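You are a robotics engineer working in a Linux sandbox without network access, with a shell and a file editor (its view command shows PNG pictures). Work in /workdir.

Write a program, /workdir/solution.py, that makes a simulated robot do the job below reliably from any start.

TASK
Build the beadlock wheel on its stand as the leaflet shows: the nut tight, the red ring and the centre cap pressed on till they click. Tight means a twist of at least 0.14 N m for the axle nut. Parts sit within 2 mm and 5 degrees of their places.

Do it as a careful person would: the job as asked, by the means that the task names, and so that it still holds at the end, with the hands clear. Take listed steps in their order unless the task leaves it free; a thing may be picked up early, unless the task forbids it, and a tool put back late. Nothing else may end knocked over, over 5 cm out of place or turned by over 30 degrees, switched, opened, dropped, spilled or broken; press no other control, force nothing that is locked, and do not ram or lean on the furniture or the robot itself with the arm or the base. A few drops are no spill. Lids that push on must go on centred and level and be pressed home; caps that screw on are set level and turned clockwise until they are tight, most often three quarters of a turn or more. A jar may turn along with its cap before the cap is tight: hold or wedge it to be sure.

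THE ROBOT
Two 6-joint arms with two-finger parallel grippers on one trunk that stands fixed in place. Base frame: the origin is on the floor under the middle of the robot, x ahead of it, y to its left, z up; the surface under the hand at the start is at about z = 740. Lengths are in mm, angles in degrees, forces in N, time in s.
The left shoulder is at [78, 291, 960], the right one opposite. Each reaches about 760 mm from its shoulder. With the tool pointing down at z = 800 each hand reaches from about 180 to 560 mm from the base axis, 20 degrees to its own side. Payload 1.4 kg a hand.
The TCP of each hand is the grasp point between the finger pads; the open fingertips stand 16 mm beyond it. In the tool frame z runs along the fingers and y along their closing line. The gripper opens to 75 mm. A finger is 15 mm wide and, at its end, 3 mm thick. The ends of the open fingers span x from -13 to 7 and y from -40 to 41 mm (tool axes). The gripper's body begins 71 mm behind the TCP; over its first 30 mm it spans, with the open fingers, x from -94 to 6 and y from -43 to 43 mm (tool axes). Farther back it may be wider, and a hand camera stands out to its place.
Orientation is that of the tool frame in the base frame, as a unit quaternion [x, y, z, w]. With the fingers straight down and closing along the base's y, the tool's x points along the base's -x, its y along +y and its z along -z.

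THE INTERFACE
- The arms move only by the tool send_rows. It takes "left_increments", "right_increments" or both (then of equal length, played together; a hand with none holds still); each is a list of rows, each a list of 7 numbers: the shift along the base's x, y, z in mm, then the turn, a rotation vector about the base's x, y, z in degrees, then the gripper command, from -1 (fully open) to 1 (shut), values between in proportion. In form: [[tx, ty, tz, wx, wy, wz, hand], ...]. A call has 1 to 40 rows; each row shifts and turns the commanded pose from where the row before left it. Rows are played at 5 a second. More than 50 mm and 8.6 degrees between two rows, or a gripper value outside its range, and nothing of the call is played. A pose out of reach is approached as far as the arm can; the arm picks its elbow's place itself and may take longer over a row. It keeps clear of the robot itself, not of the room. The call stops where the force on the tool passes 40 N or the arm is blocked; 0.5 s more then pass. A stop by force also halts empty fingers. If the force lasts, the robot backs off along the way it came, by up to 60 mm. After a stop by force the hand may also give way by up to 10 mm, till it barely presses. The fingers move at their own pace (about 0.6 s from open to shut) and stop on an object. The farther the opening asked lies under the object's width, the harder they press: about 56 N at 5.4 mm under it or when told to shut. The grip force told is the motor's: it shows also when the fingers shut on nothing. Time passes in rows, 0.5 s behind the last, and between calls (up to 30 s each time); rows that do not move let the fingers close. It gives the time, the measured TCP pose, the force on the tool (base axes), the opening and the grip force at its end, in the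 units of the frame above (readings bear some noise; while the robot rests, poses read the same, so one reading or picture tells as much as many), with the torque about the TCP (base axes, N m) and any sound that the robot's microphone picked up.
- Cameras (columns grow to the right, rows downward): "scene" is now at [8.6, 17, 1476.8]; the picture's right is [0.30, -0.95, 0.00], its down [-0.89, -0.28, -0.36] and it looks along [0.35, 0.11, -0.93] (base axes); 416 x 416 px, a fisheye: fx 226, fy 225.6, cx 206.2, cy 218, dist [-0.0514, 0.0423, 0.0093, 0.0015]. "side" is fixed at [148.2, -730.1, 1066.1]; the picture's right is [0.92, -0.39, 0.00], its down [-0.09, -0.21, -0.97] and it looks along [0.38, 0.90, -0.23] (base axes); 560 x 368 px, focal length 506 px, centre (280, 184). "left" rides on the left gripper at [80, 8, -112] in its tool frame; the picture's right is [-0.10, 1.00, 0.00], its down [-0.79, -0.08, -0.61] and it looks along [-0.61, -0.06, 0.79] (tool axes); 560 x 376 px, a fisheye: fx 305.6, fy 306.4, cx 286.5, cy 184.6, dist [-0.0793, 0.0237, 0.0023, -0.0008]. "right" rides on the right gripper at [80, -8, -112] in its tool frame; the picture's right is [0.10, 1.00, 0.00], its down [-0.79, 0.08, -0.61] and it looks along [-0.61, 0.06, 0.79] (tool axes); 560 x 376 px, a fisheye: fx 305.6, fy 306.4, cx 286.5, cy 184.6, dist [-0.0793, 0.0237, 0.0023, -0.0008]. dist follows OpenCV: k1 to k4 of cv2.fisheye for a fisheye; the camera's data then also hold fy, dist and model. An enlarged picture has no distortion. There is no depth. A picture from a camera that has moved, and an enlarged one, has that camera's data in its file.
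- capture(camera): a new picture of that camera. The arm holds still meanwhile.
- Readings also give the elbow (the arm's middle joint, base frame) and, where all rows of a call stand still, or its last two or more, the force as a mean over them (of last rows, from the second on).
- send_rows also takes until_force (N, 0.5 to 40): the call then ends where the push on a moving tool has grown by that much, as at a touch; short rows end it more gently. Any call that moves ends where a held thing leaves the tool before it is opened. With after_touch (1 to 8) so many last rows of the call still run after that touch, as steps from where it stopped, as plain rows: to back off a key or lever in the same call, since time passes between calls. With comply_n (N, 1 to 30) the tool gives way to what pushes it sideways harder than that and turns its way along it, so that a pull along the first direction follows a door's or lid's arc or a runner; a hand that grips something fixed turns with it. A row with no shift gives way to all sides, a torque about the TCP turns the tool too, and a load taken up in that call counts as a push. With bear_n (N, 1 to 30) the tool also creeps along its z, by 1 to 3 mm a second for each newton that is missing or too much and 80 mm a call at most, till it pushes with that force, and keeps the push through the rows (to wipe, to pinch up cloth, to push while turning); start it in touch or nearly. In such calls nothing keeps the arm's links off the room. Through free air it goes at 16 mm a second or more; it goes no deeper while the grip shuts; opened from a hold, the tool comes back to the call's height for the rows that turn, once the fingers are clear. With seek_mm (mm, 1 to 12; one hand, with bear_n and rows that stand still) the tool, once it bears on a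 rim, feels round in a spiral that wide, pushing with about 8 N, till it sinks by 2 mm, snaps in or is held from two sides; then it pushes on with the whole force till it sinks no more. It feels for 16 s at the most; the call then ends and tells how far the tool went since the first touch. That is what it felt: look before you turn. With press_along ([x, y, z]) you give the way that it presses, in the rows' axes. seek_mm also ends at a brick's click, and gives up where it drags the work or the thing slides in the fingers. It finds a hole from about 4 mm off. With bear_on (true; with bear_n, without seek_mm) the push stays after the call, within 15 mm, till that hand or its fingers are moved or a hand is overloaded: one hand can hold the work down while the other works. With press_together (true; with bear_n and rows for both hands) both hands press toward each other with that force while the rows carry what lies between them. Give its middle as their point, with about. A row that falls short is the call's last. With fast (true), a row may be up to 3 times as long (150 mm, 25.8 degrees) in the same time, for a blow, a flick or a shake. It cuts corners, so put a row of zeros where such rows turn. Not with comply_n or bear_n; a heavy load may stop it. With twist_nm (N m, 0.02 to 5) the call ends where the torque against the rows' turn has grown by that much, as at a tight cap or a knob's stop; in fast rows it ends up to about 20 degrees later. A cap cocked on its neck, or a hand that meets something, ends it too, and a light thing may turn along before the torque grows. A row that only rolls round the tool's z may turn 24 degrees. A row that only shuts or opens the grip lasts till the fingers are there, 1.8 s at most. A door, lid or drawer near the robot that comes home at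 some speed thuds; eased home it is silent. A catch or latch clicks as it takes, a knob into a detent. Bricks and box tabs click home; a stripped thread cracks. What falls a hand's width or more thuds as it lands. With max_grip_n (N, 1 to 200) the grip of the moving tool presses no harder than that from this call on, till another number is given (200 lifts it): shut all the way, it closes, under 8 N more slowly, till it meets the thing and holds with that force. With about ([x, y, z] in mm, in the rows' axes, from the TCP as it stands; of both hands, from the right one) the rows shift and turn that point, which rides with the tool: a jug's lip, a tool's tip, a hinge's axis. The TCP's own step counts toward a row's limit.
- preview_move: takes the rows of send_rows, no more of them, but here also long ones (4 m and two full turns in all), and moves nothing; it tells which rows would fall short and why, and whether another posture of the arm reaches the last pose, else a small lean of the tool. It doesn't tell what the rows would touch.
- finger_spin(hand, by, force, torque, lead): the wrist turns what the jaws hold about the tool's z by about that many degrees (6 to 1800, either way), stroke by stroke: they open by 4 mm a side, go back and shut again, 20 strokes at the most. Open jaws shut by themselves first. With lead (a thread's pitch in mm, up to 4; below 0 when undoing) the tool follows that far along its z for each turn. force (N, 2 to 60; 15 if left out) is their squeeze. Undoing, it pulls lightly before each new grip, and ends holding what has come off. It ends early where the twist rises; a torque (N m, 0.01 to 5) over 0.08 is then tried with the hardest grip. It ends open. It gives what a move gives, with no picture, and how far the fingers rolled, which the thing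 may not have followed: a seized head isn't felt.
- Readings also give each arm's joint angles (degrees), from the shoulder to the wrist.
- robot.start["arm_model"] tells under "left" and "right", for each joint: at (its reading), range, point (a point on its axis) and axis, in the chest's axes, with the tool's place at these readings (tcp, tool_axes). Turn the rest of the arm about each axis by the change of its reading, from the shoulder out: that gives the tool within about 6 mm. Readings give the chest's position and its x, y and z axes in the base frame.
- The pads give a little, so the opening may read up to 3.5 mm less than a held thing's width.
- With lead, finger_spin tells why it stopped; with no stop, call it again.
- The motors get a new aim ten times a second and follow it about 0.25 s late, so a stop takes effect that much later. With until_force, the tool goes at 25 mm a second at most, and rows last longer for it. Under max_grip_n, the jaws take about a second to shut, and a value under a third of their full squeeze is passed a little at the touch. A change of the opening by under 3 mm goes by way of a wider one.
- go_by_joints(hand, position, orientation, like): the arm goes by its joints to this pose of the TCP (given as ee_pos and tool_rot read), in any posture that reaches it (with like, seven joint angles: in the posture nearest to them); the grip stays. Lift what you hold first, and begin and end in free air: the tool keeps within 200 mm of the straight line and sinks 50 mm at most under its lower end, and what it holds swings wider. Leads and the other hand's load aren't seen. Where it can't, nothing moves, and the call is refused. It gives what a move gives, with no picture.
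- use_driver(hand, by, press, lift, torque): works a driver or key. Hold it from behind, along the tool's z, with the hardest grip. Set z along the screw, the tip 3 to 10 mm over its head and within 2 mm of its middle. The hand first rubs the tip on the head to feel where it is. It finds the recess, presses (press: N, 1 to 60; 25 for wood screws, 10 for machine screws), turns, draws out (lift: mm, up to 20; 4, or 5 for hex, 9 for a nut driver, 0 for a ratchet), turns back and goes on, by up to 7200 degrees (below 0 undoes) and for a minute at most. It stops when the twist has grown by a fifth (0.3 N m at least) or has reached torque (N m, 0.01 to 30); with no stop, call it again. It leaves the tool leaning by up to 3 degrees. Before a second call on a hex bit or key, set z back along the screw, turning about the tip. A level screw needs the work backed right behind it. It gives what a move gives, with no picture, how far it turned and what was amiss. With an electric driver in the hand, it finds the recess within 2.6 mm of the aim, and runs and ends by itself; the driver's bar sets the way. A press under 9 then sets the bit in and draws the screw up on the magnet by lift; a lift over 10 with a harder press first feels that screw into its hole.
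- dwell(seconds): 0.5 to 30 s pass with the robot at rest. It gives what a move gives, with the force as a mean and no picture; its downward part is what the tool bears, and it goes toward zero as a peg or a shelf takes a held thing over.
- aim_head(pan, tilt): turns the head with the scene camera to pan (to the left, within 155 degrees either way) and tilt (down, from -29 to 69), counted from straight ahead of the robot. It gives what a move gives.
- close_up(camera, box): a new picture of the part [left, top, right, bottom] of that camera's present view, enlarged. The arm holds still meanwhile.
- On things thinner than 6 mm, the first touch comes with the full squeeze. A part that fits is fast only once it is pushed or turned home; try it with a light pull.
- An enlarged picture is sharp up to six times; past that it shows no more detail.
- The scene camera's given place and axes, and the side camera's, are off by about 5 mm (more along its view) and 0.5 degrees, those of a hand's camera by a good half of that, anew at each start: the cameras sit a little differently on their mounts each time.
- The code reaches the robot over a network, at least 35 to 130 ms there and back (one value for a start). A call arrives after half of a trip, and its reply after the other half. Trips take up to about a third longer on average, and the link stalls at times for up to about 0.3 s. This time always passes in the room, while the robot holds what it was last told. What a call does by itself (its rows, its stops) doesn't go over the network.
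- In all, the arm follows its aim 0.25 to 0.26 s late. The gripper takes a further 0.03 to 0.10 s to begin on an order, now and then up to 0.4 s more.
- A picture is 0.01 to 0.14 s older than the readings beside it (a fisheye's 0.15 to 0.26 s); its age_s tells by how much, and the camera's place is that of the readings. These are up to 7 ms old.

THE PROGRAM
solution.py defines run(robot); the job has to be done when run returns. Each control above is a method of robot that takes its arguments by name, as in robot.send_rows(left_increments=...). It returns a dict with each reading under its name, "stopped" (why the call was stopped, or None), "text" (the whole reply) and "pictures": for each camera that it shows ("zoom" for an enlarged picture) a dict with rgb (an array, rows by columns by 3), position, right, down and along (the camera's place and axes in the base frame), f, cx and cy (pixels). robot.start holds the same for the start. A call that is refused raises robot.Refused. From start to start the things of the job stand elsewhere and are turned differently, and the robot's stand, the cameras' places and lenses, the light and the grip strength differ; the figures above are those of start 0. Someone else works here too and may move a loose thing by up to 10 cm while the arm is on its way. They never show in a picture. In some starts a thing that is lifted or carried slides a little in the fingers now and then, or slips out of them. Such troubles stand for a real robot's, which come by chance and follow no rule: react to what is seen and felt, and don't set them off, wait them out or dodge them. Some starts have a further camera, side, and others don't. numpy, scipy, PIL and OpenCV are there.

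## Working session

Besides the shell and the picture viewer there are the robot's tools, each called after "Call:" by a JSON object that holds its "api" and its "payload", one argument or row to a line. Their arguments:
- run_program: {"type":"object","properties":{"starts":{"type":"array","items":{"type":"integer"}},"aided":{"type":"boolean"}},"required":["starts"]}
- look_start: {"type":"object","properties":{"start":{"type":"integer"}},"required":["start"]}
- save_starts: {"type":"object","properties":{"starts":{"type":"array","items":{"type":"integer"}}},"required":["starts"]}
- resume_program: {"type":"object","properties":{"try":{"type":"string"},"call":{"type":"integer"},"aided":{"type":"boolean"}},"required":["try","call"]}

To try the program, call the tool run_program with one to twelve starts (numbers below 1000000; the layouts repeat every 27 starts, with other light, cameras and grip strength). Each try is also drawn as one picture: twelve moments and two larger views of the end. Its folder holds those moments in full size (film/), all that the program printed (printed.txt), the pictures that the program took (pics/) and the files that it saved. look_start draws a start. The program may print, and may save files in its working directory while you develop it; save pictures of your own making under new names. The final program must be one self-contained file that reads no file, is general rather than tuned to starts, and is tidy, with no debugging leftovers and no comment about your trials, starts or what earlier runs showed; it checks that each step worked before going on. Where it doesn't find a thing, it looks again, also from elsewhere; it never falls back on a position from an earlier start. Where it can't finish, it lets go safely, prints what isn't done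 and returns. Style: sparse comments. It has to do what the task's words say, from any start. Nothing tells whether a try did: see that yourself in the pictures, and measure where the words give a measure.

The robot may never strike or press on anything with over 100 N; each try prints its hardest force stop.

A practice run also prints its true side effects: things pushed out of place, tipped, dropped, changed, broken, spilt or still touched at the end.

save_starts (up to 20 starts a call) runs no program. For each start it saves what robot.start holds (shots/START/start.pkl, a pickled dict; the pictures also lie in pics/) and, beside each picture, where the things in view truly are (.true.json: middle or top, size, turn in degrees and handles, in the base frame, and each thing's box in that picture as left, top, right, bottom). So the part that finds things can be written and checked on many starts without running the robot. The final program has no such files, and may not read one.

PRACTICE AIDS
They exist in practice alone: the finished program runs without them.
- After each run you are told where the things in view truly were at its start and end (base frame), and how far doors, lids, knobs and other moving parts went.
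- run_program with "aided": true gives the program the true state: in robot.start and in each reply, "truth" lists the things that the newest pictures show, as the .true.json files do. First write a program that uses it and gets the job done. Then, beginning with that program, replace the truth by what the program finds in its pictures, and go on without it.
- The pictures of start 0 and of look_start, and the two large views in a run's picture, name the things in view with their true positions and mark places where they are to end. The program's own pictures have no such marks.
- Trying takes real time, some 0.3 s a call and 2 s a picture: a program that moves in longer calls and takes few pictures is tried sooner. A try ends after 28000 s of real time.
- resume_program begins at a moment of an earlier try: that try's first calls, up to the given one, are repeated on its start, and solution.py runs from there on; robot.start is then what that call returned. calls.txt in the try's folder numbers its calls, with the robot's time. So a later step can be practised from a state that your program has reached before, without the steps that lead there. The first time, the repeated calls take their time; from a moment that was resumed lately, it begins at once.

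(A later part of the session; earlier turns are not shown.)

```bash
cd /workdir; cat arm.py plan.py
```

```text
class Trouble(Exception):
    pass


class Calibration:
    """Where the tool truly is at given joint readings: a Kalman filter on joint offsets, sag and a local rest."""

    DOUBT = np.r_[[2.0] * 6, 0, 0.6, 0.6, 2, 1.5, 0.8, 7, 7, 6, 0.5, 0.5, 0.5, [0.8] * 3, [0.35] * 3, [1.0] * 3, [0.2] * 3]

    def __init__(self, kin):
        self.kin, self.x, self.P = kin, np.zeros(30), np.diag(self.DOUBT ** 2)
        self.last = None

    def nearness(self, tool):
        return 0.0 if self.last is None else np.exp(-np.linalg.norm(self.last.to(tool) * [1, 1, 1, 3, 3, 3]) / 250)

    def weights(self, q):
        tool, pts, axes = self.kin.forward(q)
        return tool, (np.cross((pts[3] + tool.p) / 2 - pts, -UP) * axes).sum(1) / 300, pts, axes

    def tool(self, q):
        told, load, _, _ = self.weights(q)
        tool = self.kin.forward(q + self.x[:6] + self.x[6:12] * load)[0]
        tool = tool.turned(self.x[15:18], np.array([400, 0, TABLE])).shifted(self.x[12:15])
        return (tool @ Pose(self.x[18:21], turn(self.x[21:24]))).plus(self.x[24:] * self.nearness(told))

    def joints(self, goal, q):
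        aim = goal
        for _ in range(6):
            q = self.kin.inverse(aim.plus(self.tool(q).to(self.kin.forward(q)[0])) if aim is goal else aim, q)
            if q is None:
                return None
            miss = self.tool(q).to(goal)
            if np.abs(miss).max() < 0.04:
                break
            aim = self.kin.forward(q)[0].plus(miss)
        return q

    def slopes(self, q, point):
        tool, load, pts, axes = self.weights(q)

        def spin(ways, centres):
            return np.c_[np.radians(np.cross(ways, point - centres)), ways].T

        def slide(ways):
            return np.c_[ways, np.zeros((3, 3))].T

        eye, joints = np.eye(3), spin(axes, pts)
        return np.hstack([joints, joints * load, slide(eye), spin(eye, np.array([400, 0, TABLE])),
                          slide(tool.R.T), spin(tool.R.T, tool.p), slide(eye), spin(eye, tool.p)])

    def come_to(self, q):
        told = self.kin.forward(q)[0]
        keep = np.r_[np.ones(24), np.full(6, 0.7 * self.nearness(told))]
        self.x, self.last = self.x * keep, told
        self.P = self.P * np.outer(keep, keep) + np.diag((1 - keep ** 2) * self.DOUBT ** 2)

    def spread(self, q, point):
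        J = self.slopes(q, point)
        return J @ self.P @ J.T

    def learn(self, q, mount, seen, noise, gate=60):
        J = self.slopes(q, seen.p)
        S = J @ self.P @ J.T + noise
        gain, before = self.P @ J.T @ np.linalg.inv(S), self.x
        miss = (self.tool(q) @ mount).to(seen)
        if miss @ np.linalg.solve(S, miss) > gate:
            return False
        for _ in range(3):
            self.x = before + gain @ ((self.tool(q) @ mount).to(seen) + J @ (self.x - before))
        self.P = self.P - gain @ J @ self.P
        return True


class Arm:
    """One arm, steered in joint space so that the lag that friction leaves in each joint can be made up for."""

    LAG = np.array([[-0.25, -1.55, -0.8, -0.7, -0.45, -0.45], [0.25, 1.2, 0.55, 0.55, 0.45, 0.45]])
    STIFFNESS = np.array([80, 80, 80, 40, 10, 10])

    def __init__(self, robot, side):
        start = robot.start
        self.robot, self.side, self.sign = robot, side, 1 if side == "left" else -1
        self.kin = Kinematics(start["arm_model"][side], np.array(start["chest position"], float))
        self.cal = Calibration(self.kin)
        self.read(start)
        self.sent, self.aim = self.told, self.q.copy()
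        self.lens = Cam(start["pictures"][side])
        self.nominal = self.mount = self.told.inv() @ self.lens.pose
        self.grip, self.holding, self.heard = -1.0, [], []

    def read(self, reply):
        s = self.side
        self.reply, self.gap = reply, reply[s + "_finger_gap"]
        self.force, self.torque = np.array(reply[s + "_contact_force"]), np.array(reply[s + "_torque"])
        self.told = Pose(reply[s + "_ee_pos"], Rot.from_quat(reply[s + "_tool_rot"]).as_matrix())
        q = np.array(reply[s + "_joint angles"], float)[[0, 1, 3, 4, 5, 6]]
        tool, pts, axes = self.kin.forward(q)
        weight = np.repeat([1 / 0.12, 1 / 0.08], 3)
        J = np.c_[np.radians(np.cross(axes, tool.p - pts)), axes].T * weight[:, None]
        self.q = q + np.linalg.solve(J.T @ J + np.eye(6) / 0.05 ** 2, J.T @ (tool.to(self.told) * weight))

    @property
    def tool(self):
        return self.cal.tool(self.q)

    def bearing(self, point):
        return np.degrees(np.arctan2(point[1] - self.kin.pts[0, 1], point[0] - self.kin.pts[0, 0]))

    def joints(self, goal, q=None):
        q = self.cal.joints(goal, self.q if q is None else q)
        if q is None:
            raise Trouble("a pose is out of the %s arm's reach" % self.side)
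        return q

    def send(self, aims, hold=1, **options):
        """Plays joint aims as rows. Gives why they ended early, if they did."""
        rows, pose = [], self.sent
        for aim in aims:
            step = pose.to(self.kin.forward(aim)[0])
            n = int(np.ceil(max(np.linalg.norm(step[:3]) / 48, np.linalg.norm(step[3:]) / 8.4, 1)))
            rows += [[*map(float, step / n), self.grip]] * n
            pose = pose.plus(step)
        rows += [[0.0] * 6 + [self.grip]] * hold
        for i in range(0, len(rows), 40):
            self.read(self.robot.send_rows(**{self.side + "_increments": rows[i:i + 40]}, **options))
            self.heard += [line for line in self.reply["text"].splitlines() if "sound" in line or "click" in line]
            why = self.reply["stopped"] or next((k for k in self.reply if "reach" in k), None)
            if why:
                note("STOPPED", why)
                self.sent, self.aim = self.told, self.q.copy()
                return why
        self.sent, self.aim = pose, aims[-1] if len(aims) else self.aim
        return None

    def leads(self, path):
        """Aims that carry each joint along a path against its friction."""
        aims, mark, lag = [], self.q, self.LAG.mean(0)
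        for q in path:
            moves = np.abs(q - mark) > 0.12
            lag = np.where(moves, np.where(q > mark, self.LAG[1], self.LAG[0]), lag)
            mark = np.where(moves, q, mark)
            aims.append(q + lag)
        return aims

    def give(self, force, torque=(0, 0, 0)):
        """How far the aims must lie off the joints for the tool to bear with a force and a torque."""
        tool, pts, axes = self.kin.forward(self.q)
        return np.degrees((np.cross(axes, tool.p - pts) @ force / 1000 + axes @ torque) / self.STIFFNESS)

    def line(self, goal, step=20.0, start=None, q=None):
        """Joint angles along the straight way to a pose, slowing toward its end."""
        start, path = start or self.tool, []
        way = start.to(goal)
        n = int(np.ceil(1.3 * max(np.linalg.norm(way[:3]) / step, np.linalg.norm(way[3:]) / 6, 0.5)))
        for t in np.arange(1, n + 1) / n:
            q = self.joints(start.plus(way * (t + 0.3 * np.sin(np.pi * t) * t)), q)
            path.append(q)
        return path

    def move(self, goal, step=20.0, hold=1):
        return self.send(self.leads(self.line(goal, step)), hold)

    def rise(self, by, step=20.0, hold=1):
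        return self.move(self.tool.shifted(UP * by), step, hold)

    def dive(self, goal, height, press=0.0):
        """Comes down on a pose from a height above it, always from the same side, so that each dive errs alike."""
        aside = turn([0, 0, self.bearing(goal.p)])[:, 1] * 3
        top = goal.shifted(UP * height + aside)
        path = self.line(top, 12)
        n = int(np.ceil(height / 4))
        for i in range(1, n + 1):
            path.append(self.joints(goal.shifted(UP * height * (1 - i / n) + aside * max(0, 1 - i / 2)), path[-1]))
        aims = self.leads(path)
        return self.send(aims + [aims[-1] + self.give(-UP * press)] * (press > 0), 2)

    def swing(self, q_end, hold=1):
        """Goes by the joints, never lower than the straight way."""
        a, b = self.kin.forward(self.q)[0], self.kin.forward(q_end)[0]
        n = int(np.ceil(1.3 * max(np.linalg.norm(b.p - a.p) / 35, np.abs(q_end - self.q).max() / 6, 1)))
        path = []
        for t in np.arange(1, n + 1) / n:
            t += 0.3 * np.sin(np.pi * t) * t
            q = self.q + t * (q_end - self.q)
            pose = self.kin.forward(q)[0]
            sag = a.p[2] + t * (b.p[2] - a.p[2]) - pose.p[2]
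            raised = self.kin.inverse(pose.shifted(UP * sag), q) if sag > 1 else q
            path.append(q if raised is None else raised)
        return self.send(self.leads(path), hold)

    def press(self, force, rows=3):
        """Bears straight down from where the tool stands."""
        end = self.q + self.LAG.mean(0) + self.give(-UP * force) + np.sign(self.give(-UP)) * np.ptp(self.LAG, axis=0) * [0, 0.5, 0.3, 0, 0, 0]
        return self.send([self.aim + (end - self.aim) * t for t in np.arange(1, rows + 1) / rows], 2)

    def relax(self):
        return self.send([self.q + self.LAG.mean(0)])

    def open_to(self, gap, hold=2, **options):
        self.grip = float(np.clip(1 - gap / 37.6, -1, 1))
        self.send([], hold, **options)


class Pinch:
    """A grip across a part: its width there, the opening before it, the heights of the fingertips and of the contact."""

    def __init__(self, width, opening, low, bite, feel=False):
        self.width, self.opening, self.low, self.bite, self.feel = width, opening, low, bite, feel
        self.leans = (0, 10, 20, 30, 40, 50)

    def tool(self, foot, heading, lean):
        edge = [(x, 0, z) for z, x, _, _ in FINGER[:5]] + [(x, 0, z) for z, _, x, _ in FINGER[4::-1]]
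        pad = np.array(edge) @ tool_axes(0, lean).T
        level = pad[:, 2].min() + self.bite - self.low
        cuts = [a[0] + (b - a)[0] * (level - a[2]) / (b - a)[2] for a, b in zip(pad, np.roll(pad, 1, 0)) if (a[2] < level) != (b[2] < level)]
        middle = min(np.mean(cuts), min(cuts) + 9)
        return Pose(foot, turn([0, 0, heading])) @ Pose([-middle, 0, self.bite - level], tool_axes(0, lean))

    def gap(self, lean):
        return self.width


class WallPinch:
    """A grip on the tyre's wall, one finger in the bore. The sign of the lean tells which; the tool leans toward the bore."""

    opening, low, feel = 52, 16, False
    leans = (-45, -37, -28, -18, -8, 8, 18, 28, 37, 45)

    def tips(self, lean):
        c, s = np.cos(np.radians(lean)), abs(np.sin(np.radians(lean)))
        drop = np.clip((9 + 27 * s) / c, 17, 33)
        return np.array([52.5 - 0.25 * max(drop - 27, 0), 41 - drop]), c, s

    def gap(self, lean):
        (r, z), c, s = self.tips(lean)
        return (r - 23.8) * c + (41 - z) * s

    def tool(self, foot, heading, lean):
        outer, c, s = self.tips(lean)
        r, z = outer + self.gap(lean) / 2 * np.array([-c, s]) + 15.5 * np.array([s, c])
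        return Pose(foot, turn([0, 0, heading])) @ Pose([-3.5, -np.sign(lean) * r, z], turn([lean, 0, 0]) @ tool_axes(0, 0))


def hand_points(gap):
    """Points on the fingers, and on the gripper's body, wrist and camera, in the tool's frame."""
    fingers = [(x, s * (gap / 2 + y), z) for z, x0, x1, t in FINGER for x in np.linspace(x0, x1, 4) for y in (0, t) for s in (-1, 1)]
    body = list(itertools.product(np.linspace(-94, 10, 6), (-44, -22, 0, 22, 44), (-71, -101)))
    wrist = [(-45 + 42 * np.cos(a), 42 * np.sin(a), z) for a in np.arange(8) * np.pi / 4 for z in (-130, -170, -210)]
    lens = [(80, 0, -112) + turn([0, -38, 0]) @ c for c in itertools.product((-15, 0, 15), (-23, 0, 23), (-28, 4))]
    boom = [(x, 0, -100 - x / 3) for x in (25, 45, 65)]
    return np.array(fingers, float), np.array(body + wrist + lens + boom, float)


class Room:
    """What the hands must keep off."""

    def __init__(self):
        self.stand, self.slope, self.places, self.built = None, None, {}, []

    def stacked(self):
        return [(AXLE, self.stand)] + [(shape, self.stand @ at) for shape, at in self.built]

    def taken(self, but=None):
        return [(self.stand.p, 55)] + [(pose.p, shape.radius) for shape, pose in self.places.items() if shape is not but]

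    def distance(self, pts, without=()):
        x, _, z = pts.T
        found = [np.maximum(x - 160, np.abs(z - 880) - 25)]
        on_stand = np.abs(self.stand.local(pts))
        found.append(np.max(on_stand - [55, 62, 12], axis=1))
        bodies = [(pose.p, shape.radius, shape.height) for shape, pose in self.places.items() if shape not in without]
        for p, r, h in bodies + [(self.stand.p, 4, 78)] * (AXLE not in without):
            found.append(np.maximum(np.hypot(*(pts - p).T[:2]) - r, z - p[2] - h))
        if self.slope is not None:
            u, v, w = self.slope[0].local(pts).T
            found.append(np.maximum(0.85 * (0.55 * w - u), np.abs(v) - self.slope[1]))
        return np.min(found, axis=0)

    def clearance(self, tool, gap, without=()):
        fingers, body = (tool.at(pts) for pts in hand_points(gap))
        return min(self.distance(fingers, without).min() + 3, self.distance(body).min() - 4, body[:, 2].min() - TABLE - 4)


def posture(arm, tool):
    """Joint angles for a pose, and a cost that grows as they near their limits."""
    out = tool.p[:2] - arm.kin.pts[0, :2]
    if np.linalg.norm(out) > 740:
        return None, np.inf
    bearing = np.degrees(np.arctan2(out[1], out[0]))
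    seed = arm.kin.q0 + [0, 10, 0, 0, 0, 0]
    here = arm.kin.forward(seed)[0].p[:2] - arm.kin.pts[0, :2]
    seed[0] += (bearing - np.degrees(np.arctan2(here[1], here[0]))) * arm.kin.axes[0, 2]
    seed[5] = 0
    q = arm.cal.joints(tool, seed)
    if q is None:
        return None, np.inf
    margin = np.minimum(q - arm.kin.lim[:, 0], arm.kin.lim[:, 1] - q)
    return (q, np.exp(-margin / [10, 10, 14, 6, 10, 14]).sum() * 6) if margin.min() > 3 else (None, np.inf)
```

```bash
cd /workdir; cat bench.py dev.py ehelp.py e8.py util.py mont.py; cat devdata.py | cut -c1-600
```

```text
class Eyes:
    """Finds things with the hand cameras, which are placed in the room by the mat's grid."""

    def __init__(self, robot, room):
        self.robot, self.room = robot, room
        self.mat, self.anchored = None, []

    def snap(self, arm, point, size):
        """An enlarged hand picture, about `size` mm wide at a point."""
        cam = arm.lens.placed(arm.tool @ arm.mount)
        h, w = cam.rgb.shape[:2]
        half = int(np.clip(size / 2 * cam.f[0] / np.linalg.norm(point - cam.p), 47, h / 2 - 1))
        u, v = (int(c) for c in np.clip(cam.pixels(point), half, [w - half, h - half]))
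        pic = Picture(self.robot.close_up(camera=arm.side, box=[u - half, v - half, u + half, v + half])["pictures"]["zoom"])
        pic.mount = arm.mount @ (arm.told @ arm.nominal).inv() @ pic.pose
        pic.mark_fingers(pic.mount, arm.gap)
        dump(pic, arm, self)
        return pic.placed(arm.tool @ pic.mount)

    def fit_fingers(self, arm):
        """Finds how the camera sits on the hand by the outline of the open fingers."""
        pic = self.snap(arm, arm.tool.p, 150)
        pic, pic.hand = pic.placed(pic.mount), None
        lines = [(FINGER_OUTLINE + [0, arm.gap / 2, 0]) * [1, side, 1] for side in (-1, 1)]
        fingers = Shape([(0, 0), (1, 0), (1, 1)], [], marks=np.vstack([segment(a, b, 0.5) for c in lines for a, b in zip(c, c[1:])]))
        _, uv, normal = pic.visible(fingers, Pose([0, 0, 0]))
        px = pic.f[0] / 150
        fits = [refine(pic, fingers, Pose(pic.R @ np.r_[shift / px, 0]), [4, 4, 4, 0.2, 0.2, 0.2], widths=COARSE_TO_FINE)
                for shift, _ in pic.slides(uv, normal, 9 * px)]
        pose, score = max(fits, key=lambda fit: fit[1])
        note("fingers", pose.p, score)
        if score > 0.55:
            arm.mount = arm.mount.shifted(-pose.p)
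        return score > 0.55

    def covered(self, pic, arm):
        """The pixels where known things hide the mat."""
        room, mask = self.room, pic.hand[2].copy()
        hulls = [room.stand.at(list(itertools.product((-59, 59), (-66, 66), (0, 13))))]
        bodies = [*room.places.items(), *room.stacked(), *[(shape, arm.tool @ pose) for shape, pose in arm.holding]]
        hulls += [pose.at(np.vstack([circle(shape.radius + 3, z, gap=20)[:, :3] for z in (0, shape.height)])) for shape, pose in bodies]
        for pts in hulls:
            if ((pts - pic.p) @ pic.R[:, 2]).min() > 10:
                cv2.fillConvexPoly(mask, cv2.convexHull(pic.pixels(pts).round().astype(np.int32)), 1)
        return mask > 0

    def wide_views(self, arm):
        """Wide hand pictures, first the one that should show most of the mat."""
        spots = arm.lens.placed(arm.tool @ arm.mount).on_plane([(u, 130) for u in (286, 187, 373)], TABLE)
        far = np.linalg.norm((spots - self.room.stand.p)[:, :2], axis=1)
        for i in np.argsort(np.maximum(far, 130) + [0, 15, 15]):
            yield self.snap(arm, spots[i], 2000)

    def by_grid(self, pic, arm):
        found = grid_pose(pic, self.mat, self.covered(pic, arm))
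        return found and (found[0], found[1] + np.diag([0.1, 0.1, 0.1, 0.03, 0.03, 0.03]) ** 2)

    def anchor(self, arm):
        """Ties an arm to the mat's squares by the stand."""
        room = self.room
        arm.cal.come_to(arm.q)
        for wide in self.wide_views(arm):
            found = self.by_grid(wide, arm)
            if not found:
                continue
            seen, noise = found
            close = self.snap(arm, room.stand.at([0, 0, 25]), 230)
            close = close.placed(seen @ wide.pose.inv() @ close.pose)
            stand, score = find_upright(close, STAND, room.stand, 45, count=5)
            note("anchor", wide.pose.to(seen), stand.p - room.stand.p, stand.yaw, score)
            if score < 0.35:
                continue
            shift = (room.stand.p - stand.p) * [1, 1, 0]
            if self.anchored:
                shift = self.mat.R @ (np.round(shift @ self.mat.R / PITCH) * PITCH)
            else:
                self.mat = self.mat.shifted(shift)
            if arm.cal.learn(arm.q, wide.mount, seen.shifted(shift), noise):
                room.stand = stand.shifted(shift)
                self.anchored.append(arm)
                return True
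        return False

    def learn_from(self, pic, arm):
        found = self.by_grid(pic, arm)
        if not found:
            return False
        seen, noise = found
        weight = np.linalg.inv(arm.cal.spread(arm.q, seen.p) + noise)
        options = [seen.shifted(self.mat.R @ [i * PITCH, j * PITCH, 0]) for i in (-1, 0, 1) for j in (-1, 0, 1)]
        seen = min(options, key=lambda pose: pic.pose.to(pose) @ weight @ pic.pose.to(pose))
        note("   fix", pic.pose.to(seen), round(pic.pose.to(seen) @ weight @ pic.pose.to(seen)), np.sqrt(np.diag(noise)[:3]))
        return arm.cal.learn(arm.q, pic.mount, seen, noise)

    def fix(self, arm):
        """Finds where the hand truly is."""
        arm.cal.come_to(arm.q)
        return any(self.learn_from(pic, arm) for pic in self.wide_views(arm)) or note("NO FIX")

    def locate(self, arm, shape, pose, reach):
        """The pose of an upright part on the table near where it is thought to be, or None."""
        pic = self.snap(arm, pose.at([0, 0, shape.height / 2]), 2 * (shape.radius + reach) + 16)
        others = [(other, at) for other, at in self.room.places.items() if other is not shape] + self.room.stacked()
        pose, score = find_upright(pic, shape, pose, reach, others)
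        note("   locate", pose.p, pose.yaw, score, has_colour(pic, shape, pose))
        show("locate", pic, [(shape, pose)], others)
        return pose if score > 0.3 else None

    def look_round(self, arm, shape, centre, reach):
        """Searches the table in the hand camera's view for a part."""
        cam = arm.lens.placed(arm.tool @ arm.mount)
        spots = cam.on_plane(list(itertools.product((110, 280, 450), (85, 235))), TABLE)
        pics = [self.snap(arm, p, 0.72 * np.linalg.norm(p - cam.p)) for p in spots if np.linalg.norm(p - centre) < reach + 110]
        pose, score = search(pics, shape, centre, reach, self.room.taken(shape))
        note("look round", None if pose is None else pose.p, score)
        return pose if score > 0.4 else None

    def in_hand(self, pic, arm, others=(), settled=True):
        """Brings the pose of the held part in the tool's frame up to date. Gives the fit's score."""
        (shape, held), tool = arm.holding[0], pic.pose @ pic.mount.inv()
        pose = tool @ held
        best = fit_near(pic, shape, [pose], pose, [0.6, 0.4, 0.5, 0.8, 1.2, 1], others, 2, tool.R)
        pinch = tool.at([0, 0, 9])
        if shape is TYRE:
            turns = [(a, b, 0) for a in range(-40, 41, 8) for b in (-8, 0, 8)] if not settled else [(4, 0, 0), (-4, 0, 0)]
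        else:
            turns = [(0, b, 0) for b in ((-20, -10, 10, 20) if not settled else (-7, 7))]
        loose = max((fit_near(pic, shape, [pose] + [pose.turned(tool.R @ a, pinch) for a in turns], None, [4, 3 if shape is TYRE else 1, 4, 6 if shape is TYRE else 2, 6, 6],
                              others, 8, tool.R), best), key=lambda fit: fit[1])
        note("   hand", (tool.inv() @ pose).to(tool.inv() @ best[0]), best[1], (tool.inv() @ pose).to(tool.inv() @ loose[0]), loose[1])
        if loose[1] > best[1] + 0.05:
            best = loose
        show("held", pic, [(shape, best[0])], others)
        arm.holding = [(shape, tool.inv() @ best[0])]
        return best[1]

    def at_stand(self, arm):
        """One look at the stand and at what the hand holds over it: the stand's pose as this arm sees it, or None."""
        room = self.room
        pic = self.snap(arm, room.stand.at([0, 0, 45]), 175)
        arm.cal.come_to(arm.q)
        sure = self.learn_from(pic, arm)
        pic = pic.placed(arm.tool @ pic.mount)
        if arm.holding:
            self.in_hand(pic, arm, room.stacked())
        others = [(shape, arm.tool @ pose) for shape, pose in arm.holding]
        stack = Group([(STAND, Pose([0, 0, 0])), *room.built])
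        stand, score = fit_near(pic, stack, [room.stand], room.stand, [3, 3, 0.2, 0.05, 0.05, 1] if sure else [3, 3, 1, 0.2, 0.2, 1], others, 8)
        note("   stand", room.stand.to(stand), score, sure)
        show("stand", pic, [(stack, stand)], others)
        return stand if score > 0.25 else None

np.set_printoptions(suppress=True,precision=2,linewidth=200)
def note(*a):
    with open('log.txt','a') as f: print(*[round(float(x),2) if isinstance(x,(float,np.floating)) else x for x in a],file=f)
log=note
def show(name,pic,items,others=(),size=560):
    im=(255*(pic.rgb/255.)**.6).astype(np.uint8)
    for s,p in items:
        for q in pic.visible(s,p,others)[1]: cv2.circle(im,(int(q[0]*16),int(q[1]*16)),10,(0,255,0),-1,cv2.LINE_AA,4)
    show.n=getattr(show,'n',0)+1
    cv2.imwrite('%02d_%s.png'%(show.n,name),im[:,:,::-1])
def cheat(robot,room,eyes):
    s=int(np.argmin(np.linalg.norm(np.array(LEFT)-robot.start['left_ee_pos'],axis=1)))
    for k,(x,y,a) in LAY[s].items():
        if k=='STAND': room.stand=Pose([x,y,TABLE],turn([0,0,a+90]))
        else: room.places[globals()[k]]=Pose([x,y,TABLE],turn([0,0,a]))
    eyes.mat=Pose(room.stand.p,room.stand.R)

def side(robot,name='side'):
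    pass

def dump(pic,arm,eyes):
    import pickle
    def P(p): return None if p is None else (p.p,p.R)
    N={v:k for k,v in PARTS.items()};r=eyes.room
    with open('dump.pkl','ab') as f: pickle.dump(dict(pose=P(arm.tool@pic.mount),mount=P(pic.mount),gap=arm.gap,side=arm.side,q=arm.q,t=arm.reply['time'],mat=P(eyes.mat),stand=P(r.stand),
      places={N[s]:P(p) for s,p in r.places.items()},built=[(N[s],P(p)) for s,p in r.built],holding=[(N[s],P(p)) for s,p in arm.holding],f=pic.f[0],c=pic.c),f)

def travel(a,goal):
    top=max(TABLE+135,goal.p[2])
    if a.tool.p[2]<top-10: a.rise(top-a.tool.p[2],hold=0)
    a.swing(posture(a,goal.shifted(UP*(top-goal.p[2])))[0],0)
    a.move(goal,hold=2)
def pick(a,eyes,room,sh,grip,heading,lean):
    P=room.places[sh];up=sh.height-grip.low+8
    a.open_to(grip.opening)
    travel(a,grip.tool(P.p,heading,lean).shifted(UP*(up+10)))
    bias=np.zeros(3)
    for i in range(4):
        eyes.fix(a)
        P=eyes.locate(a,sh,P,3 if i else 15)
        if P is None:
            a.rise(110,hold=2);room.places[sh]=eyes.look_round(a,sh,room.places[sh].p,130)
            return pick(a,eyes,room,sh,grip,heading,lean)
        room.places[sh]=P
        if sh is HUB: heading+=(P.yaw-heading+30)%60-30
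        goal=grip.tool(P.p,heading,lean)
        if i:
            m=a.tool.to(goal.shifted(UP*up));bias+=a.tool.to(old.shifted(UP*up))[:3];note('above',m)
            if np.linalg.norm(m[:3])<2.5: break
        a.dive(goal.shifted(UP*up+bias),14);old=goal
    a.dive(goal.shifted(bias),up+14,1.5*grip.feel);note('down',a.tool.to(goal),a.force)
    a.relax()
    guess=a.tool.inv()@P
    a.open_to(0,4);note('gap',a.gap,a.tool.to(goal),a.force)
    if sh is not TYRE: guess.p[1]=0
    a.holding=[(sh,guess)];del room.places[sh]
    a.rise(40,hold=2)
    eyes.in_hand(eyes.snap(a,(a.tool@guess).at([0,0,sh.height/2]),2*min(sh.radius,40)+50),a,settled=False);note('held',guess.to(a.holding[0][1]),a.gap)
def peek(robot,room):
    cam=Cam(robot.start['pictures']['side']) if 'side' in robot.start['pictures'] else peek.cam
    u,v=cam.pixels(room.stand.at([0,0,55]));im=robot.close_up(camera='side',box=[int(u-47),int(v-47),int(u+47),int(v+47)])['pictures']['zoom']['rgb']
    show.n=getattr(show,'n',0)+1;cv2.imwrite('%02d_side.png'%show.n,(255*(im[:,:,::-1]/255.)**.6).astype(np.uint8))
def enter(a,eyes,room,y0,mouth,depth=3,press=2):
    def at(z): return Pose(S.at([0,0,z]),turn([0,0,y0]))@a.holding[0][1].inv()
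    def where(): return S.inv()@a.tool@a.holding[0][1]
    S=room.stand
    travel(a,at(90));S=eyes.at_stand(a) or S
    bias=np.zeros(3)
    for k in range(4):
        for i in range(4):
            old=at(mouth+4);a.dive(old.shifted(bias),14 if i+k else 90-mouth-4);S=eyes.at_stand(a) or S
            bias+=a.tool.to(old)[:3];note(' rehearse',where().p-[0,0,mouth+4],where().tilt)
            if np.linalg.norm(where().p[:2])<.7: break
        a.dive(at(mouth-depth).shifted(bias),18+depth,press)
        S=eyes.at_stand(a) or S
        note(' try',where().p,where().tilt,a.force,a.heard)
        if where().p[2]<mouth-2.5: break
    return at,where,bias
def keep(name,A,eyes,room,**k):
    import pickle
    d=dict(arms=[{k:(v.__dict__ if k in('mount','nominal','sent','told') else v) for k,v in a.__dict__.items() if k in('mount','nominal','sent','aim','grip')} for a in A],x=[(a.cal.x,a.cal.P) for a in A],mat=eyes.mat.__dict__,stand=room.stand.__dict__,built=[([k for k,v in PARTS.items() if v is s][0],p.__dict__) for s,p in room.built],places={n:room.places[s].__dict__ for n,s in PARTS.items() if s in room.places},**k)
    pickle.dump(d,open(name+'.pkl','wb'));note('KEEP',name,A[0].reply['time'])
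def restore(robot,path,s):
    import pickle
    d=pickle.load(open(path,'rb'));st=pickle.load(open(f'/workdir/shots/{s}/start.pkl','rb'))
    robot.start['pictures']=st['pictures']
    room=Room();eyes=Eyes(robot,room);A=[Arm(robot,'left'),Arm(robot,'right')]
    for a,v,x in zip(A,d['arms'],d['x']):
        for k,w in v.items(): setattr(a,k,Pose(**w) if isinstance(w,dict) else w)
        a.cal.x,a.cal.P=x
    eyes.mat=Pose(**d['mat']);room.stand=Pose(**d['stand']);room.places={PARTS[n]:Pose(**p) for n,p in d['places'].items()}
    room.built=[(PARTS[n],Pose(**p)) for n,p in d['built']]
    return A,eyes,room,d

def run(robot):
    room=Room();eyes=Eyes(robot,room);cheat(robot,room,eyes)
    A=[Arm(robot,'left'),Arm(robot,'right')]
    for a in A: a.swing(a.joints(Pose([215,340*a.sign,990],tool_axes(14*a.sign,0))))
    a=A[0];S=room.stand.p
    a.swing(posture(a,Pose(S+[0,0,140],tool_axes(a.bearing(S),20)))[0],3)
    eyes.fit_fingers(a);eyes.anchor(a)
    yaw=None
    for sh,grip,lean,dh,mouth,end,let in((HUB,Pinch(14,32,17,27),0,0,73,25.5,25.5),(BACK,Pinch(56,72,0,2,True),0,0,50.5,17.5,17.5),(TYRE,WallPinch(),-37,70,29.5,19.5,19.5),
            (BRASS,Pinch(50.7,66,17,21.5),20,0,59.5,28.5,47),(FRONT,Pinch(43.4,49,21,23,True),10,0,54.5,42.5,42.5)):
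        note('=====',[k for k,v in PARTS.items() if v is sh])
        P=room.places[sh];h=a.bearing(P.p)+dh
        if sh is HUB: h+=(P.yaw-h+30)%60-30
        pick(a,eyes,room,sh,grip,h,lean)
        y0=(a.tool@a.holding[0][1]).yaw+a.bearing(room.stand.p)+dh-h
        if yaw is not None and sh.sixfold: y0+=(yaw-y0+30)%60-30
        at,where,bias=enter(a,eyes,room,y0,mouth)
        a.move(at(let).shifted(bias),5);note('lowered',where().p,a.force)
        for F in (3,8)[:1+(let==end)]: a.press(F);note('press',F,where().p,a.force,a.heard)
        a.relax();a.open_to(min(a.gap+13,75),4);a.holding=[]
        a.rise(110-a.tool.p[2]+TABLE,10,2)
        S=eyes.at_stand(a) or room.stand
        P=Pose(S.at([0,0,end]),turn([0,0,y0]))
        pic=eyes.snap(a,P.at([0,0,sh.height-5]),110)
        p,sc=refine(pic,sh,P,[.3,.3,4,.5,.5,10],room.stacked(),widths=COARSE_TO_FINE);show('placed',pic,[(sh,p)],room.stacked());note('placed',S.local(p.p),p.yaw-y0,sc)
        room.built.append((sh,Pose([0,0,end],S.R.T@p.R)))
        if sh in(HUB,BRASS):
            o=room.stacked();del o[1];H=best_yaw(pic,HUB,S@room.built[0][1],o);H,sc=refine(pic,HUB,H,[.5,.5,1,.3,.3,5],o);yaw=H.yaw;note('hub',S.local(H.p),yaw,sc);show('hub',pic,[(HUB,H)],o)
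        a.send([],1);keep('k%d'%len(room.built),A,eyes,room,yaw=yaw)
import json,glob,pickle,sys,time,os
for _f in ('base.py','grid.py','model.py','parts.py','sight.py','arm.py','plan.py','bench.py'): exec(open('/workdir/'+_f).read())
np.set_printoptions(suppress=True,precision=2,linewidth=170)
def note(*a): print(*[round(float(x),2) if isinstance(x,(float,np.floating)) else x for x in a])
def show(*a,**k): pass
def loadp(path):
    path=path.replace('.png','')
    d=json.load(open(path+'.json'));d['rgb']=cv2.imread(path+'.png')[:,:,::-1].copy()
    return Picture(d)
def save(n,*ims,cols=None):
    cols=cols or len(ims)
    h=max(i.shape[0] for i in ims);w=max(i.shape[1] for i in ims)
    M=np.zeros(((len(ims)+cols-1)//cols*h,cols*w,3),np.uint8)
    for k,i in enumerate(ims):
        if i.ndim==2:i=np.dstack([i]*3)
        M[k//cols*h:k//cols*h+i.shape[0],k%cols*w:k%cols*w+i.shape[1]]=np.clip(i,0,255)
    cv2.imwrite(f'/workdir/v/{n}.png',M[:,:,::-1])
def overlay(pic,items,size=560,gamma=0.6,half=None,others=(),centre=None,label=''):
    uv=np.vstack([pic.visible(s,p,others)[1] for s,p in items])
    c=(uv.max(0)+uv.min(0))/2 if centre is None else centre;h=half or (uv.max(0)-uv.min(0)).max()/2+12
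    k=size/(2*h);M=np.array([[k,0,size/2-k*c[0]],[0,k,size/2-k*c[1]]])
    im=cv2.warpAffine(pic.rgb,M,(size,size),flags=cv2.INTER_CUBIC)
    im=(255*(im/255.)**gamma).astype(np.uint8)
    for q in uv@M[:,:2].T+M[:,2]: cv2.circle(im,(int(q[0]*16),int(q[1]*16)),10,(0,255,0),-1,cv2.LINE_AA,4)
    cv2.putText(im,label,(3,12),0,.42,(255,0,255),1)
    return im
from lay2 import truth
NAMES={'HUB':'hexagon hub','BACK':'back rim half','TYRE':'crawler tyre','BRASS':'brass weight ring','FRONT':'front rim half','NUT':'axle nut','RING':'beadlock ring','CAP':'centre cap','STAND':'wheel stand'}
def tpose(s,n):
    t=truth(s)[NAMES[n]];return Pose([*t['centre'][:2],740],turn([0,0,t['yaw']+(90 if n=='STAND' else 0)]))
def dumps(run):
    out=[];f=open(f'/workdir/runs/{run}/dump.pkl','rb')
    try:
        while 1: out.append(pickle.load(f))
    except EOFError: pass
    Z=[(p,json.load(open(p))) for p in sorted(glob.glob(f'/workdir/runs/{run}/pics/*_zoom.json'),key=lambda p:int(os.path.basename(p).split('_')[0]))];k=0
    for d in out:
        while abs(Z[k][1]['f']-d['f'])>.01 or abs(Z[k][1]['cx']-d['c'][0])>.01: k+=1
        d['file']=Z[k][0][:-5];k+=1
    return out
class FakeArm: pass
def scene(d):
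    pic=loadp(d['file']);pic.mount=Pose(*d['mount']);pic.mark_fingers(pic.mount,d['gap']);pic=pic.placed(Pose(*d['pose']))
    room=Room();room.stand=Pose(*d['stand']);room.places={PARTS[n]:Pose(*p) for n,p in d['places'].items()};room.built=[(PARTS[n],Pose(*p)) for n,p in d['built']]
    eyes=Eyes(None,room);eyes.mat=Pose(*d['mat']);a=FakeArm();a.tool=pic.pose@pic.mount.inv();a.holding=[(PARTS[n],Pose(*p)) for n,p in d['holding']];a.gap=d['gap']
    return pic,room,eyes,a
import sys,cv2,numpy as np
def mont(files,out,cols=3,scale=1.0):
    ims=[cv2.imread(f) for f in files]
    ims=[cv2.resize(i,None,fx=scale,fy=scale,interpolation=cv2.INTER_AREA if scale<1 else cv2.INTER_CUBIC) for i in ims]
    h=max(i.shape[0] for i in ims);w=max(i.shape[1] for i in ims)
    rows=(len(ims)+cols-1)//cols
    M=np.zeros((rows*h,cols*w,3),np.uint8)
    for k,i in enumerate(ims):
        M[k//cols*h:k//cols*h+i.shape[0],k%cols*w:k%cols*w+i.shape[1]]=i
        cv2.putText(M,'/'.join(files[k].split('/')[-3:]).replace('pics/',''),(k%cols*w+3,k//cols*h+12),0,0.4,(0,255,255),1)
    cv2.imwrite(out,M)
if __name__=='__main__':
    mont(sys.argv[4:],sys.argv[1],int(sys.argv[2]),float(sys.argv[3]))

LAY=[{'HUB': [577.0, 215.0, 100.0], 'BACK': [510.0, 150.0, -101.0], 'TYRE': [723.0, 42.0, -104.0], 'BRASS': [410.0, 81.0, 33.0], 'FRONT': [501.0, -196.0, -152.0], 'NUT': [395.0, -25.0, 106.0], 'RING': [260.0, -74.0, -88.0], 'CAP': [365.0, -95.0, 129.0], 'STAND': [516.0, 0.0, -135.0]}, {'HUB': [377.0, 61.0, 158.0], 'BACK': [472.0, 163.0, 15.0], 'TYRE': [591.0, 41.0, 92.0], 'BRASS': [236.0, 9.0, -152.0], 'FRONT': [301.0, -135.0, 154.0], 'NUT': [494.0, -115.0, -76.0], 'RING': [356.0, -229.0, -13.0], 'CAP': [255.0, -78.0, 25.0], 'STAND': [410.0, -35.0, -135.0]}, {'HUB': [350.0, 168.0, -35.0], 'BAC
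LEFT=[[298.5, 147.7, 1025.4], [286.9, 418.9, 1019.6], [331.7, 214.6, 956.3], [304.4, 140.4, 957.1], [271.7, 447.3, 954.7], [285.9, 174.7, 998.2], [298.5, 150.0, 1014.8], [311.6, 113.7, 990.2], [302.9, 385.7, 954.5], [355.9, 172.2, 957.5], [252.1, 107.2, 1013.8], [277.8, 439.8, 953.9], [283.5, 176.2, 1023.8], [293.2, 410.3, 1021.3], [275.8, 439.5, 954.5], [258.4, 94.3, 995.4], [355.8, 168.6, 957.2], [266.1, 289.8, 996.3], [302.7, 544.8, 956.8], [259.8, 464.9, 1000.2], [305.3, 137.1, 957.7], [376.8, 211.3, 957.5], [271.1, 32.1, 958.5], [302.2, 138.3, 957.0], [328.9, 220.6, 956.9], [266.8, 48.1, 
```

```bash
cd /workdir; ls runs; ls runs/016_start2 runs/016_start2/pics | head -100; cat runs/016_start2/log.txt | cut -c1-220 | head -80
```

```text
003_start2
004_start2
005_start2
006_start2
007_start2
007_start24
008_start0
008_start1
008_start10
008_start11
008_start17
008_start18
008_start2
008_start22
008_start23
008_start26
008_start5
008_start8
009_start2
010_start2
011_start2
012_start2
013_start2
014_start2
015_start2
016_start2
runs/016_start2:
01_locate.png
02_locate.png
03_held.png
04_held.png
05_stand.png
06_held.png
07_stand.png
08_held.png
09_stand.png
10_held.png
11_stand.png
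12_held.png
13_stand.png
14_stand.png
15_placed.png
16_hub.png
17_locate.png
18_locate.png
19_held.png
20_held.png
21_stand.png
22_held.png
23_stand.png
24_held.png
25_stand.png
26_held.png
27_stand.png
28_held.png
29_stand.png
30_held.png
31_stand.png
32_stand.png
33_placed.png
34_locate.png
35_locate.png
36_locate.png
37_held.png
38_held.png
39_stand.png
40_held.png
41_stand.png
42_held.png
43_stand.png
44_held.png
45_stand.png
46_held.png
47_stand.png
48_held.png
49_stand.png
50_held.png
51_stand.png
52_held.png
53_stand.png
54_held.png
55_stand.png
56_held.png
57_stand.png
calls.txt
dump.pkl
film
film.png
k1.pkl
k2.pkl
log.txt
pics
printed.txt
solution.py

runs/016_start2/pics:
000_left.json
000_left.png
000_right.json
000_right.png
000_scene.json
000_scene.png
000_side.json
000_side.png
005_zoom.json
005_zoom.png
006_zoom.json
006_zoom.png
007_zoom.json
007_zoom.png
012_zoom.json
012_zoom.png
013_zoom.json
013_zoom.png
016_zoom.json
016_zoom.png
017_zoom.json
017_zoom.png
023_zoom.json
023_zoom.png
028_zoom.json
028_zoom.png
031_zoom.json
031_zoom.png
033_zoom.json
033_zoom.png
fingers [-3.93 -0.94 -0.22] 0.89
anchor [ 2.41 -5.13  0.35 -1.57  0.21  2.53] [ 5.53 -4.58  0.  ] 0.01 0.65
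===== ['hub']
   fix [-0.53 -0.62 -1.06  0.1  -0.37  0.11] 2 [0.18 0.18 0.16]
   locate [349.99 167.88 740.  ] -34.72 0.45 True
   fix [ 0.22  0.62 -0.2   0.04 -0.1  -0.04] 1 [0.17 0.17 0.16]
   locate [350.02 167.84 740.  ] -34.58 0.52 True
above [ 0.39  0.33  0.48  0.02 -0.04  0.15]
down [-0.21  0.26  0.75 -0.05 -0.2  -0.09] [ 0.4 -0.5  2.6]
gap 13.4 [-0.65 -0.08  0.18 -0.04 -0.11 -0.13] [ 1.9 -1.6  0.6]
   hand [-0.47 -0.62 -0.04  1.23 -1.15 -0.7 ] 0.48 [-0.47 -0.62 -0.04  1.23 -1.15 -0.7 ] 0.48
held [-0.47 -0.62 -0.04  1.23 -1.15 -0.7 ] 13.4
   fix [-0.31 -2.68 -0.68 -0.14  0.37 -0.2 ] 13 [0.21 0.17 0.15]
   hand [-0.61  0.28 -0.03 -0.32 -0.29  0.45] 0.55 [-1.65  0.15  2.12 -0.34  0.99  0.81] 0.57
   stand [ 0.07 -0.07  0.08  0.02 -0.01  0.1 ] 0.68 True
   fix [ 0.59  0.96  0.32 -0.   -0.12  0.09] 4 [0.21 0.17 0.16]
   hand [ 0.05 -0.32  0.32  0.04 -1.01 -0.05] 0.53 [-1.64 -0.57  4.   -0.2   1.7   0.35] 0.59
   stand [-0.01 -0.13  0.04  0.01 -0.    0.08] 0.7 True
 rehearse [ 3.01 -2.31 -2.95] 1.04
   fix [0.32 0.63 0.01 0.17 0.03 0.11] 4 [0.2  0.17 0.15]
   hand [ 0.16  0.1   0.01  0.11  0.31 -0.03] 0.6 [ 0.16  0.1   0.01  0.11  0.31 -0.03] 0.6
   stand [ 0.   -0.16  0.07  0.01 -0.    0.07] 0.67 True
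 rehearse [-0.81  0.46 -0.9 ] 0.3
   fix [-0.23  0.23  0.07 -0.15 -0.08  0.11] 2 [0.19 0.17 0.15]
   hand [ 0.07  0.03 -0.   -0.05 -0.04  0.14] 0.57 [ 0.5   0.06 -0.88 -0.25 -0.53  0.96] 0.57
   stand [-0.01 -0.1   0.06  0.01 -0.    0.08] 0.68 True
 rehearse [ 0.12 -0.02  0.31] 0.2
   fix [-0.22 -0.07  0.17  0.08  0.01 -0.02] 0 [0.19 0.17 0.15]
   hand [-0.3   0.   -0.1   0.11 -0.    0.05] 0.6 [-0.42  0.01  0.04  0.08 -0.01  0.02] 0.61
   stand [ 0.01 -0.09  0.03  0.   -0.    0.09] 0.68 True
 try [-1.24  0.45 68.61] 0.12 [-0.7  0.5  6. ] []
lowered [-0.99  0.59 66.83] [ 2.2 -0.5 20.3]
press 3 [-1.11  0.86 68.45] [-0.1 -0.3  7.5] []
press 8 [-1.44  1.06 67.9 ] [ 1.1  0.6 10.3] []
   fix [ 0.07 -0.93 -1.32 -0.06 -0.03 -0.12] 6 [0.2  0.17 0.16]
   stand [-0.01 -0.02  0.03  0.01 -0.01  0.11] 0.67 True
placed [ 0.12 -0.17 29.65] -8.8 0.11
hub [ 0.72 -0.16 26.85] -0.03 0.13
KEEP k1 62.2
===== ['back rim half']
   fix [-0.06 -0.64  0.79 -0.19 -0.16 -0.18] 2 [0.29 0.29 0.29]
   locate [319.53 329.49 740.  ] 13.4 0.71 True
   fix [ 0.13  0.71  0.21 -0.16  0.05  0.16] 2 [0.27 0.3  0.27]
   locate [319.6 329.4 740. ] 13.47 0.65 True
above [ 0.88 -0.68  0.82 -0.   -0.48 -0.16]
down [ 0.95  0.28 -0.57 -0.25 -0.6  -0.16] [1.6 0.7 5.9]
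gap 54.5 [ 0.88 -0.1  -1.01 -0.36 -0.59 -0.16] [ 0.6  0.4 -0.4]
   hand [-0.45 -0.24 -0.49 -0.24 -0.36  0.16] 0.56 [-0.45 -0.25 -0.53 -0.26 -0.4   0.31] 0.57
held [-0.45 -0.24 -0.49 -0.24 -0.36  0.16] 54.5
   fix [0.5  0.9  0.04 0.2  0.07 0.12] 3 [0.23 0.21 0.15]
   hand [-0.19  0.08  0.17 -0.2   0.3   0.  ] 0.61 [-0.22  0.09  0.22 -0.24  0.31 -0.  ] 0.61
   stand [ 0.05 -0.19  0.06 -0.    0.    0.02] 0.56 True
   hand [ 0.49 -0.14  0.16  0.1   0.34 -0.01] 0.61 [ 0.49 -0.16  0.18  0.18  0.35  0.01] 0.62
   stand [-0.51 -0.75 -0.07  0.1   0.   -0.03] 0.56 False
 rehearse [ 2.47  1.79 -0.8 ] 0.18
   hand [ 0.07  0.01  0.13  0.09  0.01 -0.05] 0.59 [ 0.01 -0.01  0.22  0.14 -0.03 -0.1 ] 0.6
   stand [-0.59 -0.83 -0.09 -0.07  0.06 -0.06] 0.57 False
 rehearse [-1.4   0.01 -0.52] 0.14
   hand [-0.2   0.14  0.1  -0.01  0.08  0.07] 0.61 [-0.34  0.11  0.26  0.09  0.08  0.31] 0.62
   stand [-0.31 -0.73 -0.04 -0.02  0.01 -0.08] 0.62 False
 rehearse [ 0.78 -0.95  0.8 ] 0.09
   hand [ 0.07  0.02  0.06 -0.05 -0.05 -0.  ] 0.59 [ 0.04  0.01  0.11 -0.05 -0.09 -0.02] 0.6
   stand [-0.55 -0.46  0.    0.02  0.02 -0.14] 0.57 False
 rehearse [-0.98 -0.69 -0.95] 0.26
   hand [ 0.07 -0.37  0.05 -0.08  0.08 -0.16] 0.6 [-0.01 -0.48  0.18  0.16  0.07 -0.05] 0.6
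   stand [-0.44 -0.92 -0.32  0.01  0.05  0.06] 0.63 False
 try [-2.42 -0.22 43.18] 0.57 [0.  0.2 1.6] []
lowered [ 0.72  0.43 18.57] [ 0.  -1.1  1.4]
press 3 [-1.93  0.84 13.97] [-3.1  2.1  3.6] []
press 8 [-2.24  0.43 13.49] [ 1.9 -1.   9.6] []
   fix [ 0.31 -0.24 -1.11 -0.11 -0.02  0.07] 1 [0.24 0.22 0.15]
   stand [ 0.04 -0.15  0.02 -0.    0.    0.07] 0.53 True
placed [ 0.22 -0.04 11.01] 2.99 0.35
KEEP k2 127.7
===== ['tyre']
   fix [ 0.41  0.13  2.04 -0.3   0.17 -0.47] 3 [0.27 0.38 0.29]
   locate [470.29 311.15 740.  ] -101.0 0.69 True
   fix [-0.1   0.95 -0.03  0.02 -0.02  0.17] 3 [0.25 0.36 0.29]
   locate [470.14 311.05 740.  ] -101.0 0.66 True
above [ 0.89  0.94  2.37  0.14 -0.16  0.07]
```

```bash
cd /workdir; python3 mont.py v/a.png 3 0.9 runs/016_start2/{03,04,06,08,10,12}_held.png; ls runs/016_start2/film; sed -n 80,140p runs/016_start2/log.txt | cut -c1-200
```

```text
00_0s.png
01_12s.png
02_31s.png
03_45s.png
04_65s.png
05_75s.png
06_96s.png
07_113s.png
08_134s.png
09_150s.png
10_181s.png
11_193s.png
above [ 0.89  0.94  2.37  0.14 -0.16  0.07]
   fix [ 0.53  0.66  0.49 -0.02  0.08  0.13] 2 [0.25 0.36 0.28]
   locate [470.73 311.39 740.  ] -101.0 0.68 True
above [-0.74  0.26 -0.54  0.18 -0.65 -0.01]
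down [ 1.24  0.42  1.22  0.22 -0.8  -0.08] [-1.   0.7  2.4]
gap 41.0 [-0.48  0.09  0.04  0.32 -0.36 -0.1 ] [ 0.6 -0.5 -0.3]
   hand [-1.05  0.31  0.08  0.56 -0.37  0.2 ] 0.9 [-1.96 -0.22  1.22  0.66 -3.45 -3.31] 0.92
held [-1.05  0.31  0.08  0.56 -0.37  0.2 ] 41.0
   fix [ 0.09  0.69 -0.46  0.25 -0.    0.13] 3 [0.17 0.17 0.2 ]
   hand [ 0.21 -0.22 -0.08  0.16  0.01  0.  ] 0.94 [-0.61 -0.85  1.18  0.12 -0.22  0.25] 0.99
   stand [-4.3  -0.49 -0.18  0.01 -0.01 -0.01] 0.52 True
STOPPED stopped in row 8 (left hand): the held thing left the tool; the commanded pose is now the measured one
   fix [-0.1  -0.83 -0.   -0.09 -0.04 -0.04] 2 [0.17 0.16 0.2 ]
   hand [-0.04 -0.24 -0.1   0.27  0.16 -0.07] 0.1 [ 1.58 11.89  2.34 -5.26  2.04 -1.58] 0.23
   stand [-6.61 -0.19  0.   -0.01  0.    0.01] 0.51 True
 rehearse [-5.24  6.11 22.98] 6.59
   fix [ 0.38  0.7   0.19 -0.02  0.    0.  ] 1 [0.17 0.21 0.25]
   hand [ 0.14  0.11 -0.16 -0.91 -0.12  0.13] 0.19 [ 2.41 -1.58  5.05 -2.78 -4.23  3.78] 0.4
   stand [ 0.62 -0.16 -0.03  0.    0.    0.27] 0.17 True
 rehearse [ -1.17  -4.26 -36.88] 6.45
   fix [ 0.08  0.13  0.1   0.01  0.03 -0.03] 0 [0.16 0.18 0.2 ]
   hand [-0.31  0.43  0.04 -0.19 -0.02 -0.02] 0.24 [ 3.58  8.12  0.23 -6.07 -3.14  3.02] 0.37
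   stand [ 0.14 -0.27 -0.   -0.   -0.   -0.12] 0.51 True
 rehearse [-13.57  -1.46  -4.39] 8.03
   fix [-0.26 -0.37  0.28 -0.   -0.07  0.05] 1 [0.17 0.18 0.19]
   hand [-0.16  0.22  0.14  0.51  0.6  -0.33] 0.1 [-3.72  6.62 -0.88 -6.46 -1.04  0.77] 0.32
   stand [-0.06 -0.06  0.08  0.01 -0.    0.05] 0.48 True
 rehearse [-1.47  1.83  3.26] 5.68
   fix [-0.79  0.73  0.85 -0.43 -0.07 -0.26] 11 [0.18 0.19 0.19]
   hand [-0.17  0.21  0.23  0.87  0.71 -0.34] 0.11 [-4.65 12.22 -1.99 -8.16 -1.99  1.98] 0.35
   stand [ 0.29 -0.35 -0.   -0.    0.   -0.32] 0.42 True
 try [-2.43  3.09 32.09] 4.41 [-7.6  4.5 11.3] []
   fix [-0.01 -0.42 -1.22  0.27  0.06  0.21] 7 [0.18 0.19 0.18]
   hand [-0.18  0.65 -0.21 -0.82 -0.19 -0.35] 0.19 [ 2.37  6.57 -0.45  0.03 -2.96  6.14] 0.52
   stand [-1.75  0.48  0.31  0.    0.01  0.1 ] 0.48 True
 rehearse [-4.45 -0.58 -9.37] 6.37
   fix [ 0.87 -0.02  0.1   0.02  0.22  0.02] 2 [0.23 0.22 0.19]
   hand [-0.1   0.14 -0.38 -0.86 -0.04 -1.01] 0.29 [ 0.2   0.04  2.9  -2.6  -0.53 -0.92] 0.34
   stand [ 0.07 -0.3   0.04 -0.    0.    0.06] 0.47 True
 rehearse [ 2.79  2.77 -2.47] 1.54
   fix [-0.18 -0.02 -0.13  0.05 -0.05  0.07] 0 [0.24 0.23 0.18]
   hand [-0.   -0.35 -0.03  0.13  0.29 -0.29] 0.26 [ 6.88  6.26  1.11 -6.84 -0.77 -0.61] 0.36
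   stand [ 0.11 -0.37  0.01  0.   -0.   -0.08] 0.44 True
 rehearse [-10.07  -4.44  -6.24] 7.64
   fix [-0.04 -0.27 -0.14 -0.12  0.03 -0.08] 1 [0.19 0.19 0.2 ]
   hand [-0.29 -0.    0.06  0.29 -0.04  0.59] 0.09 [ 2.51  9.13 -4.96 -8.98 -1.89  0.79] 0.36
   stand [ 0.18 -0.16  0.05  0.    0.   -0.02] 0.46 True
 rehearse [-7.89  0.5  -6.15] 9.76
```

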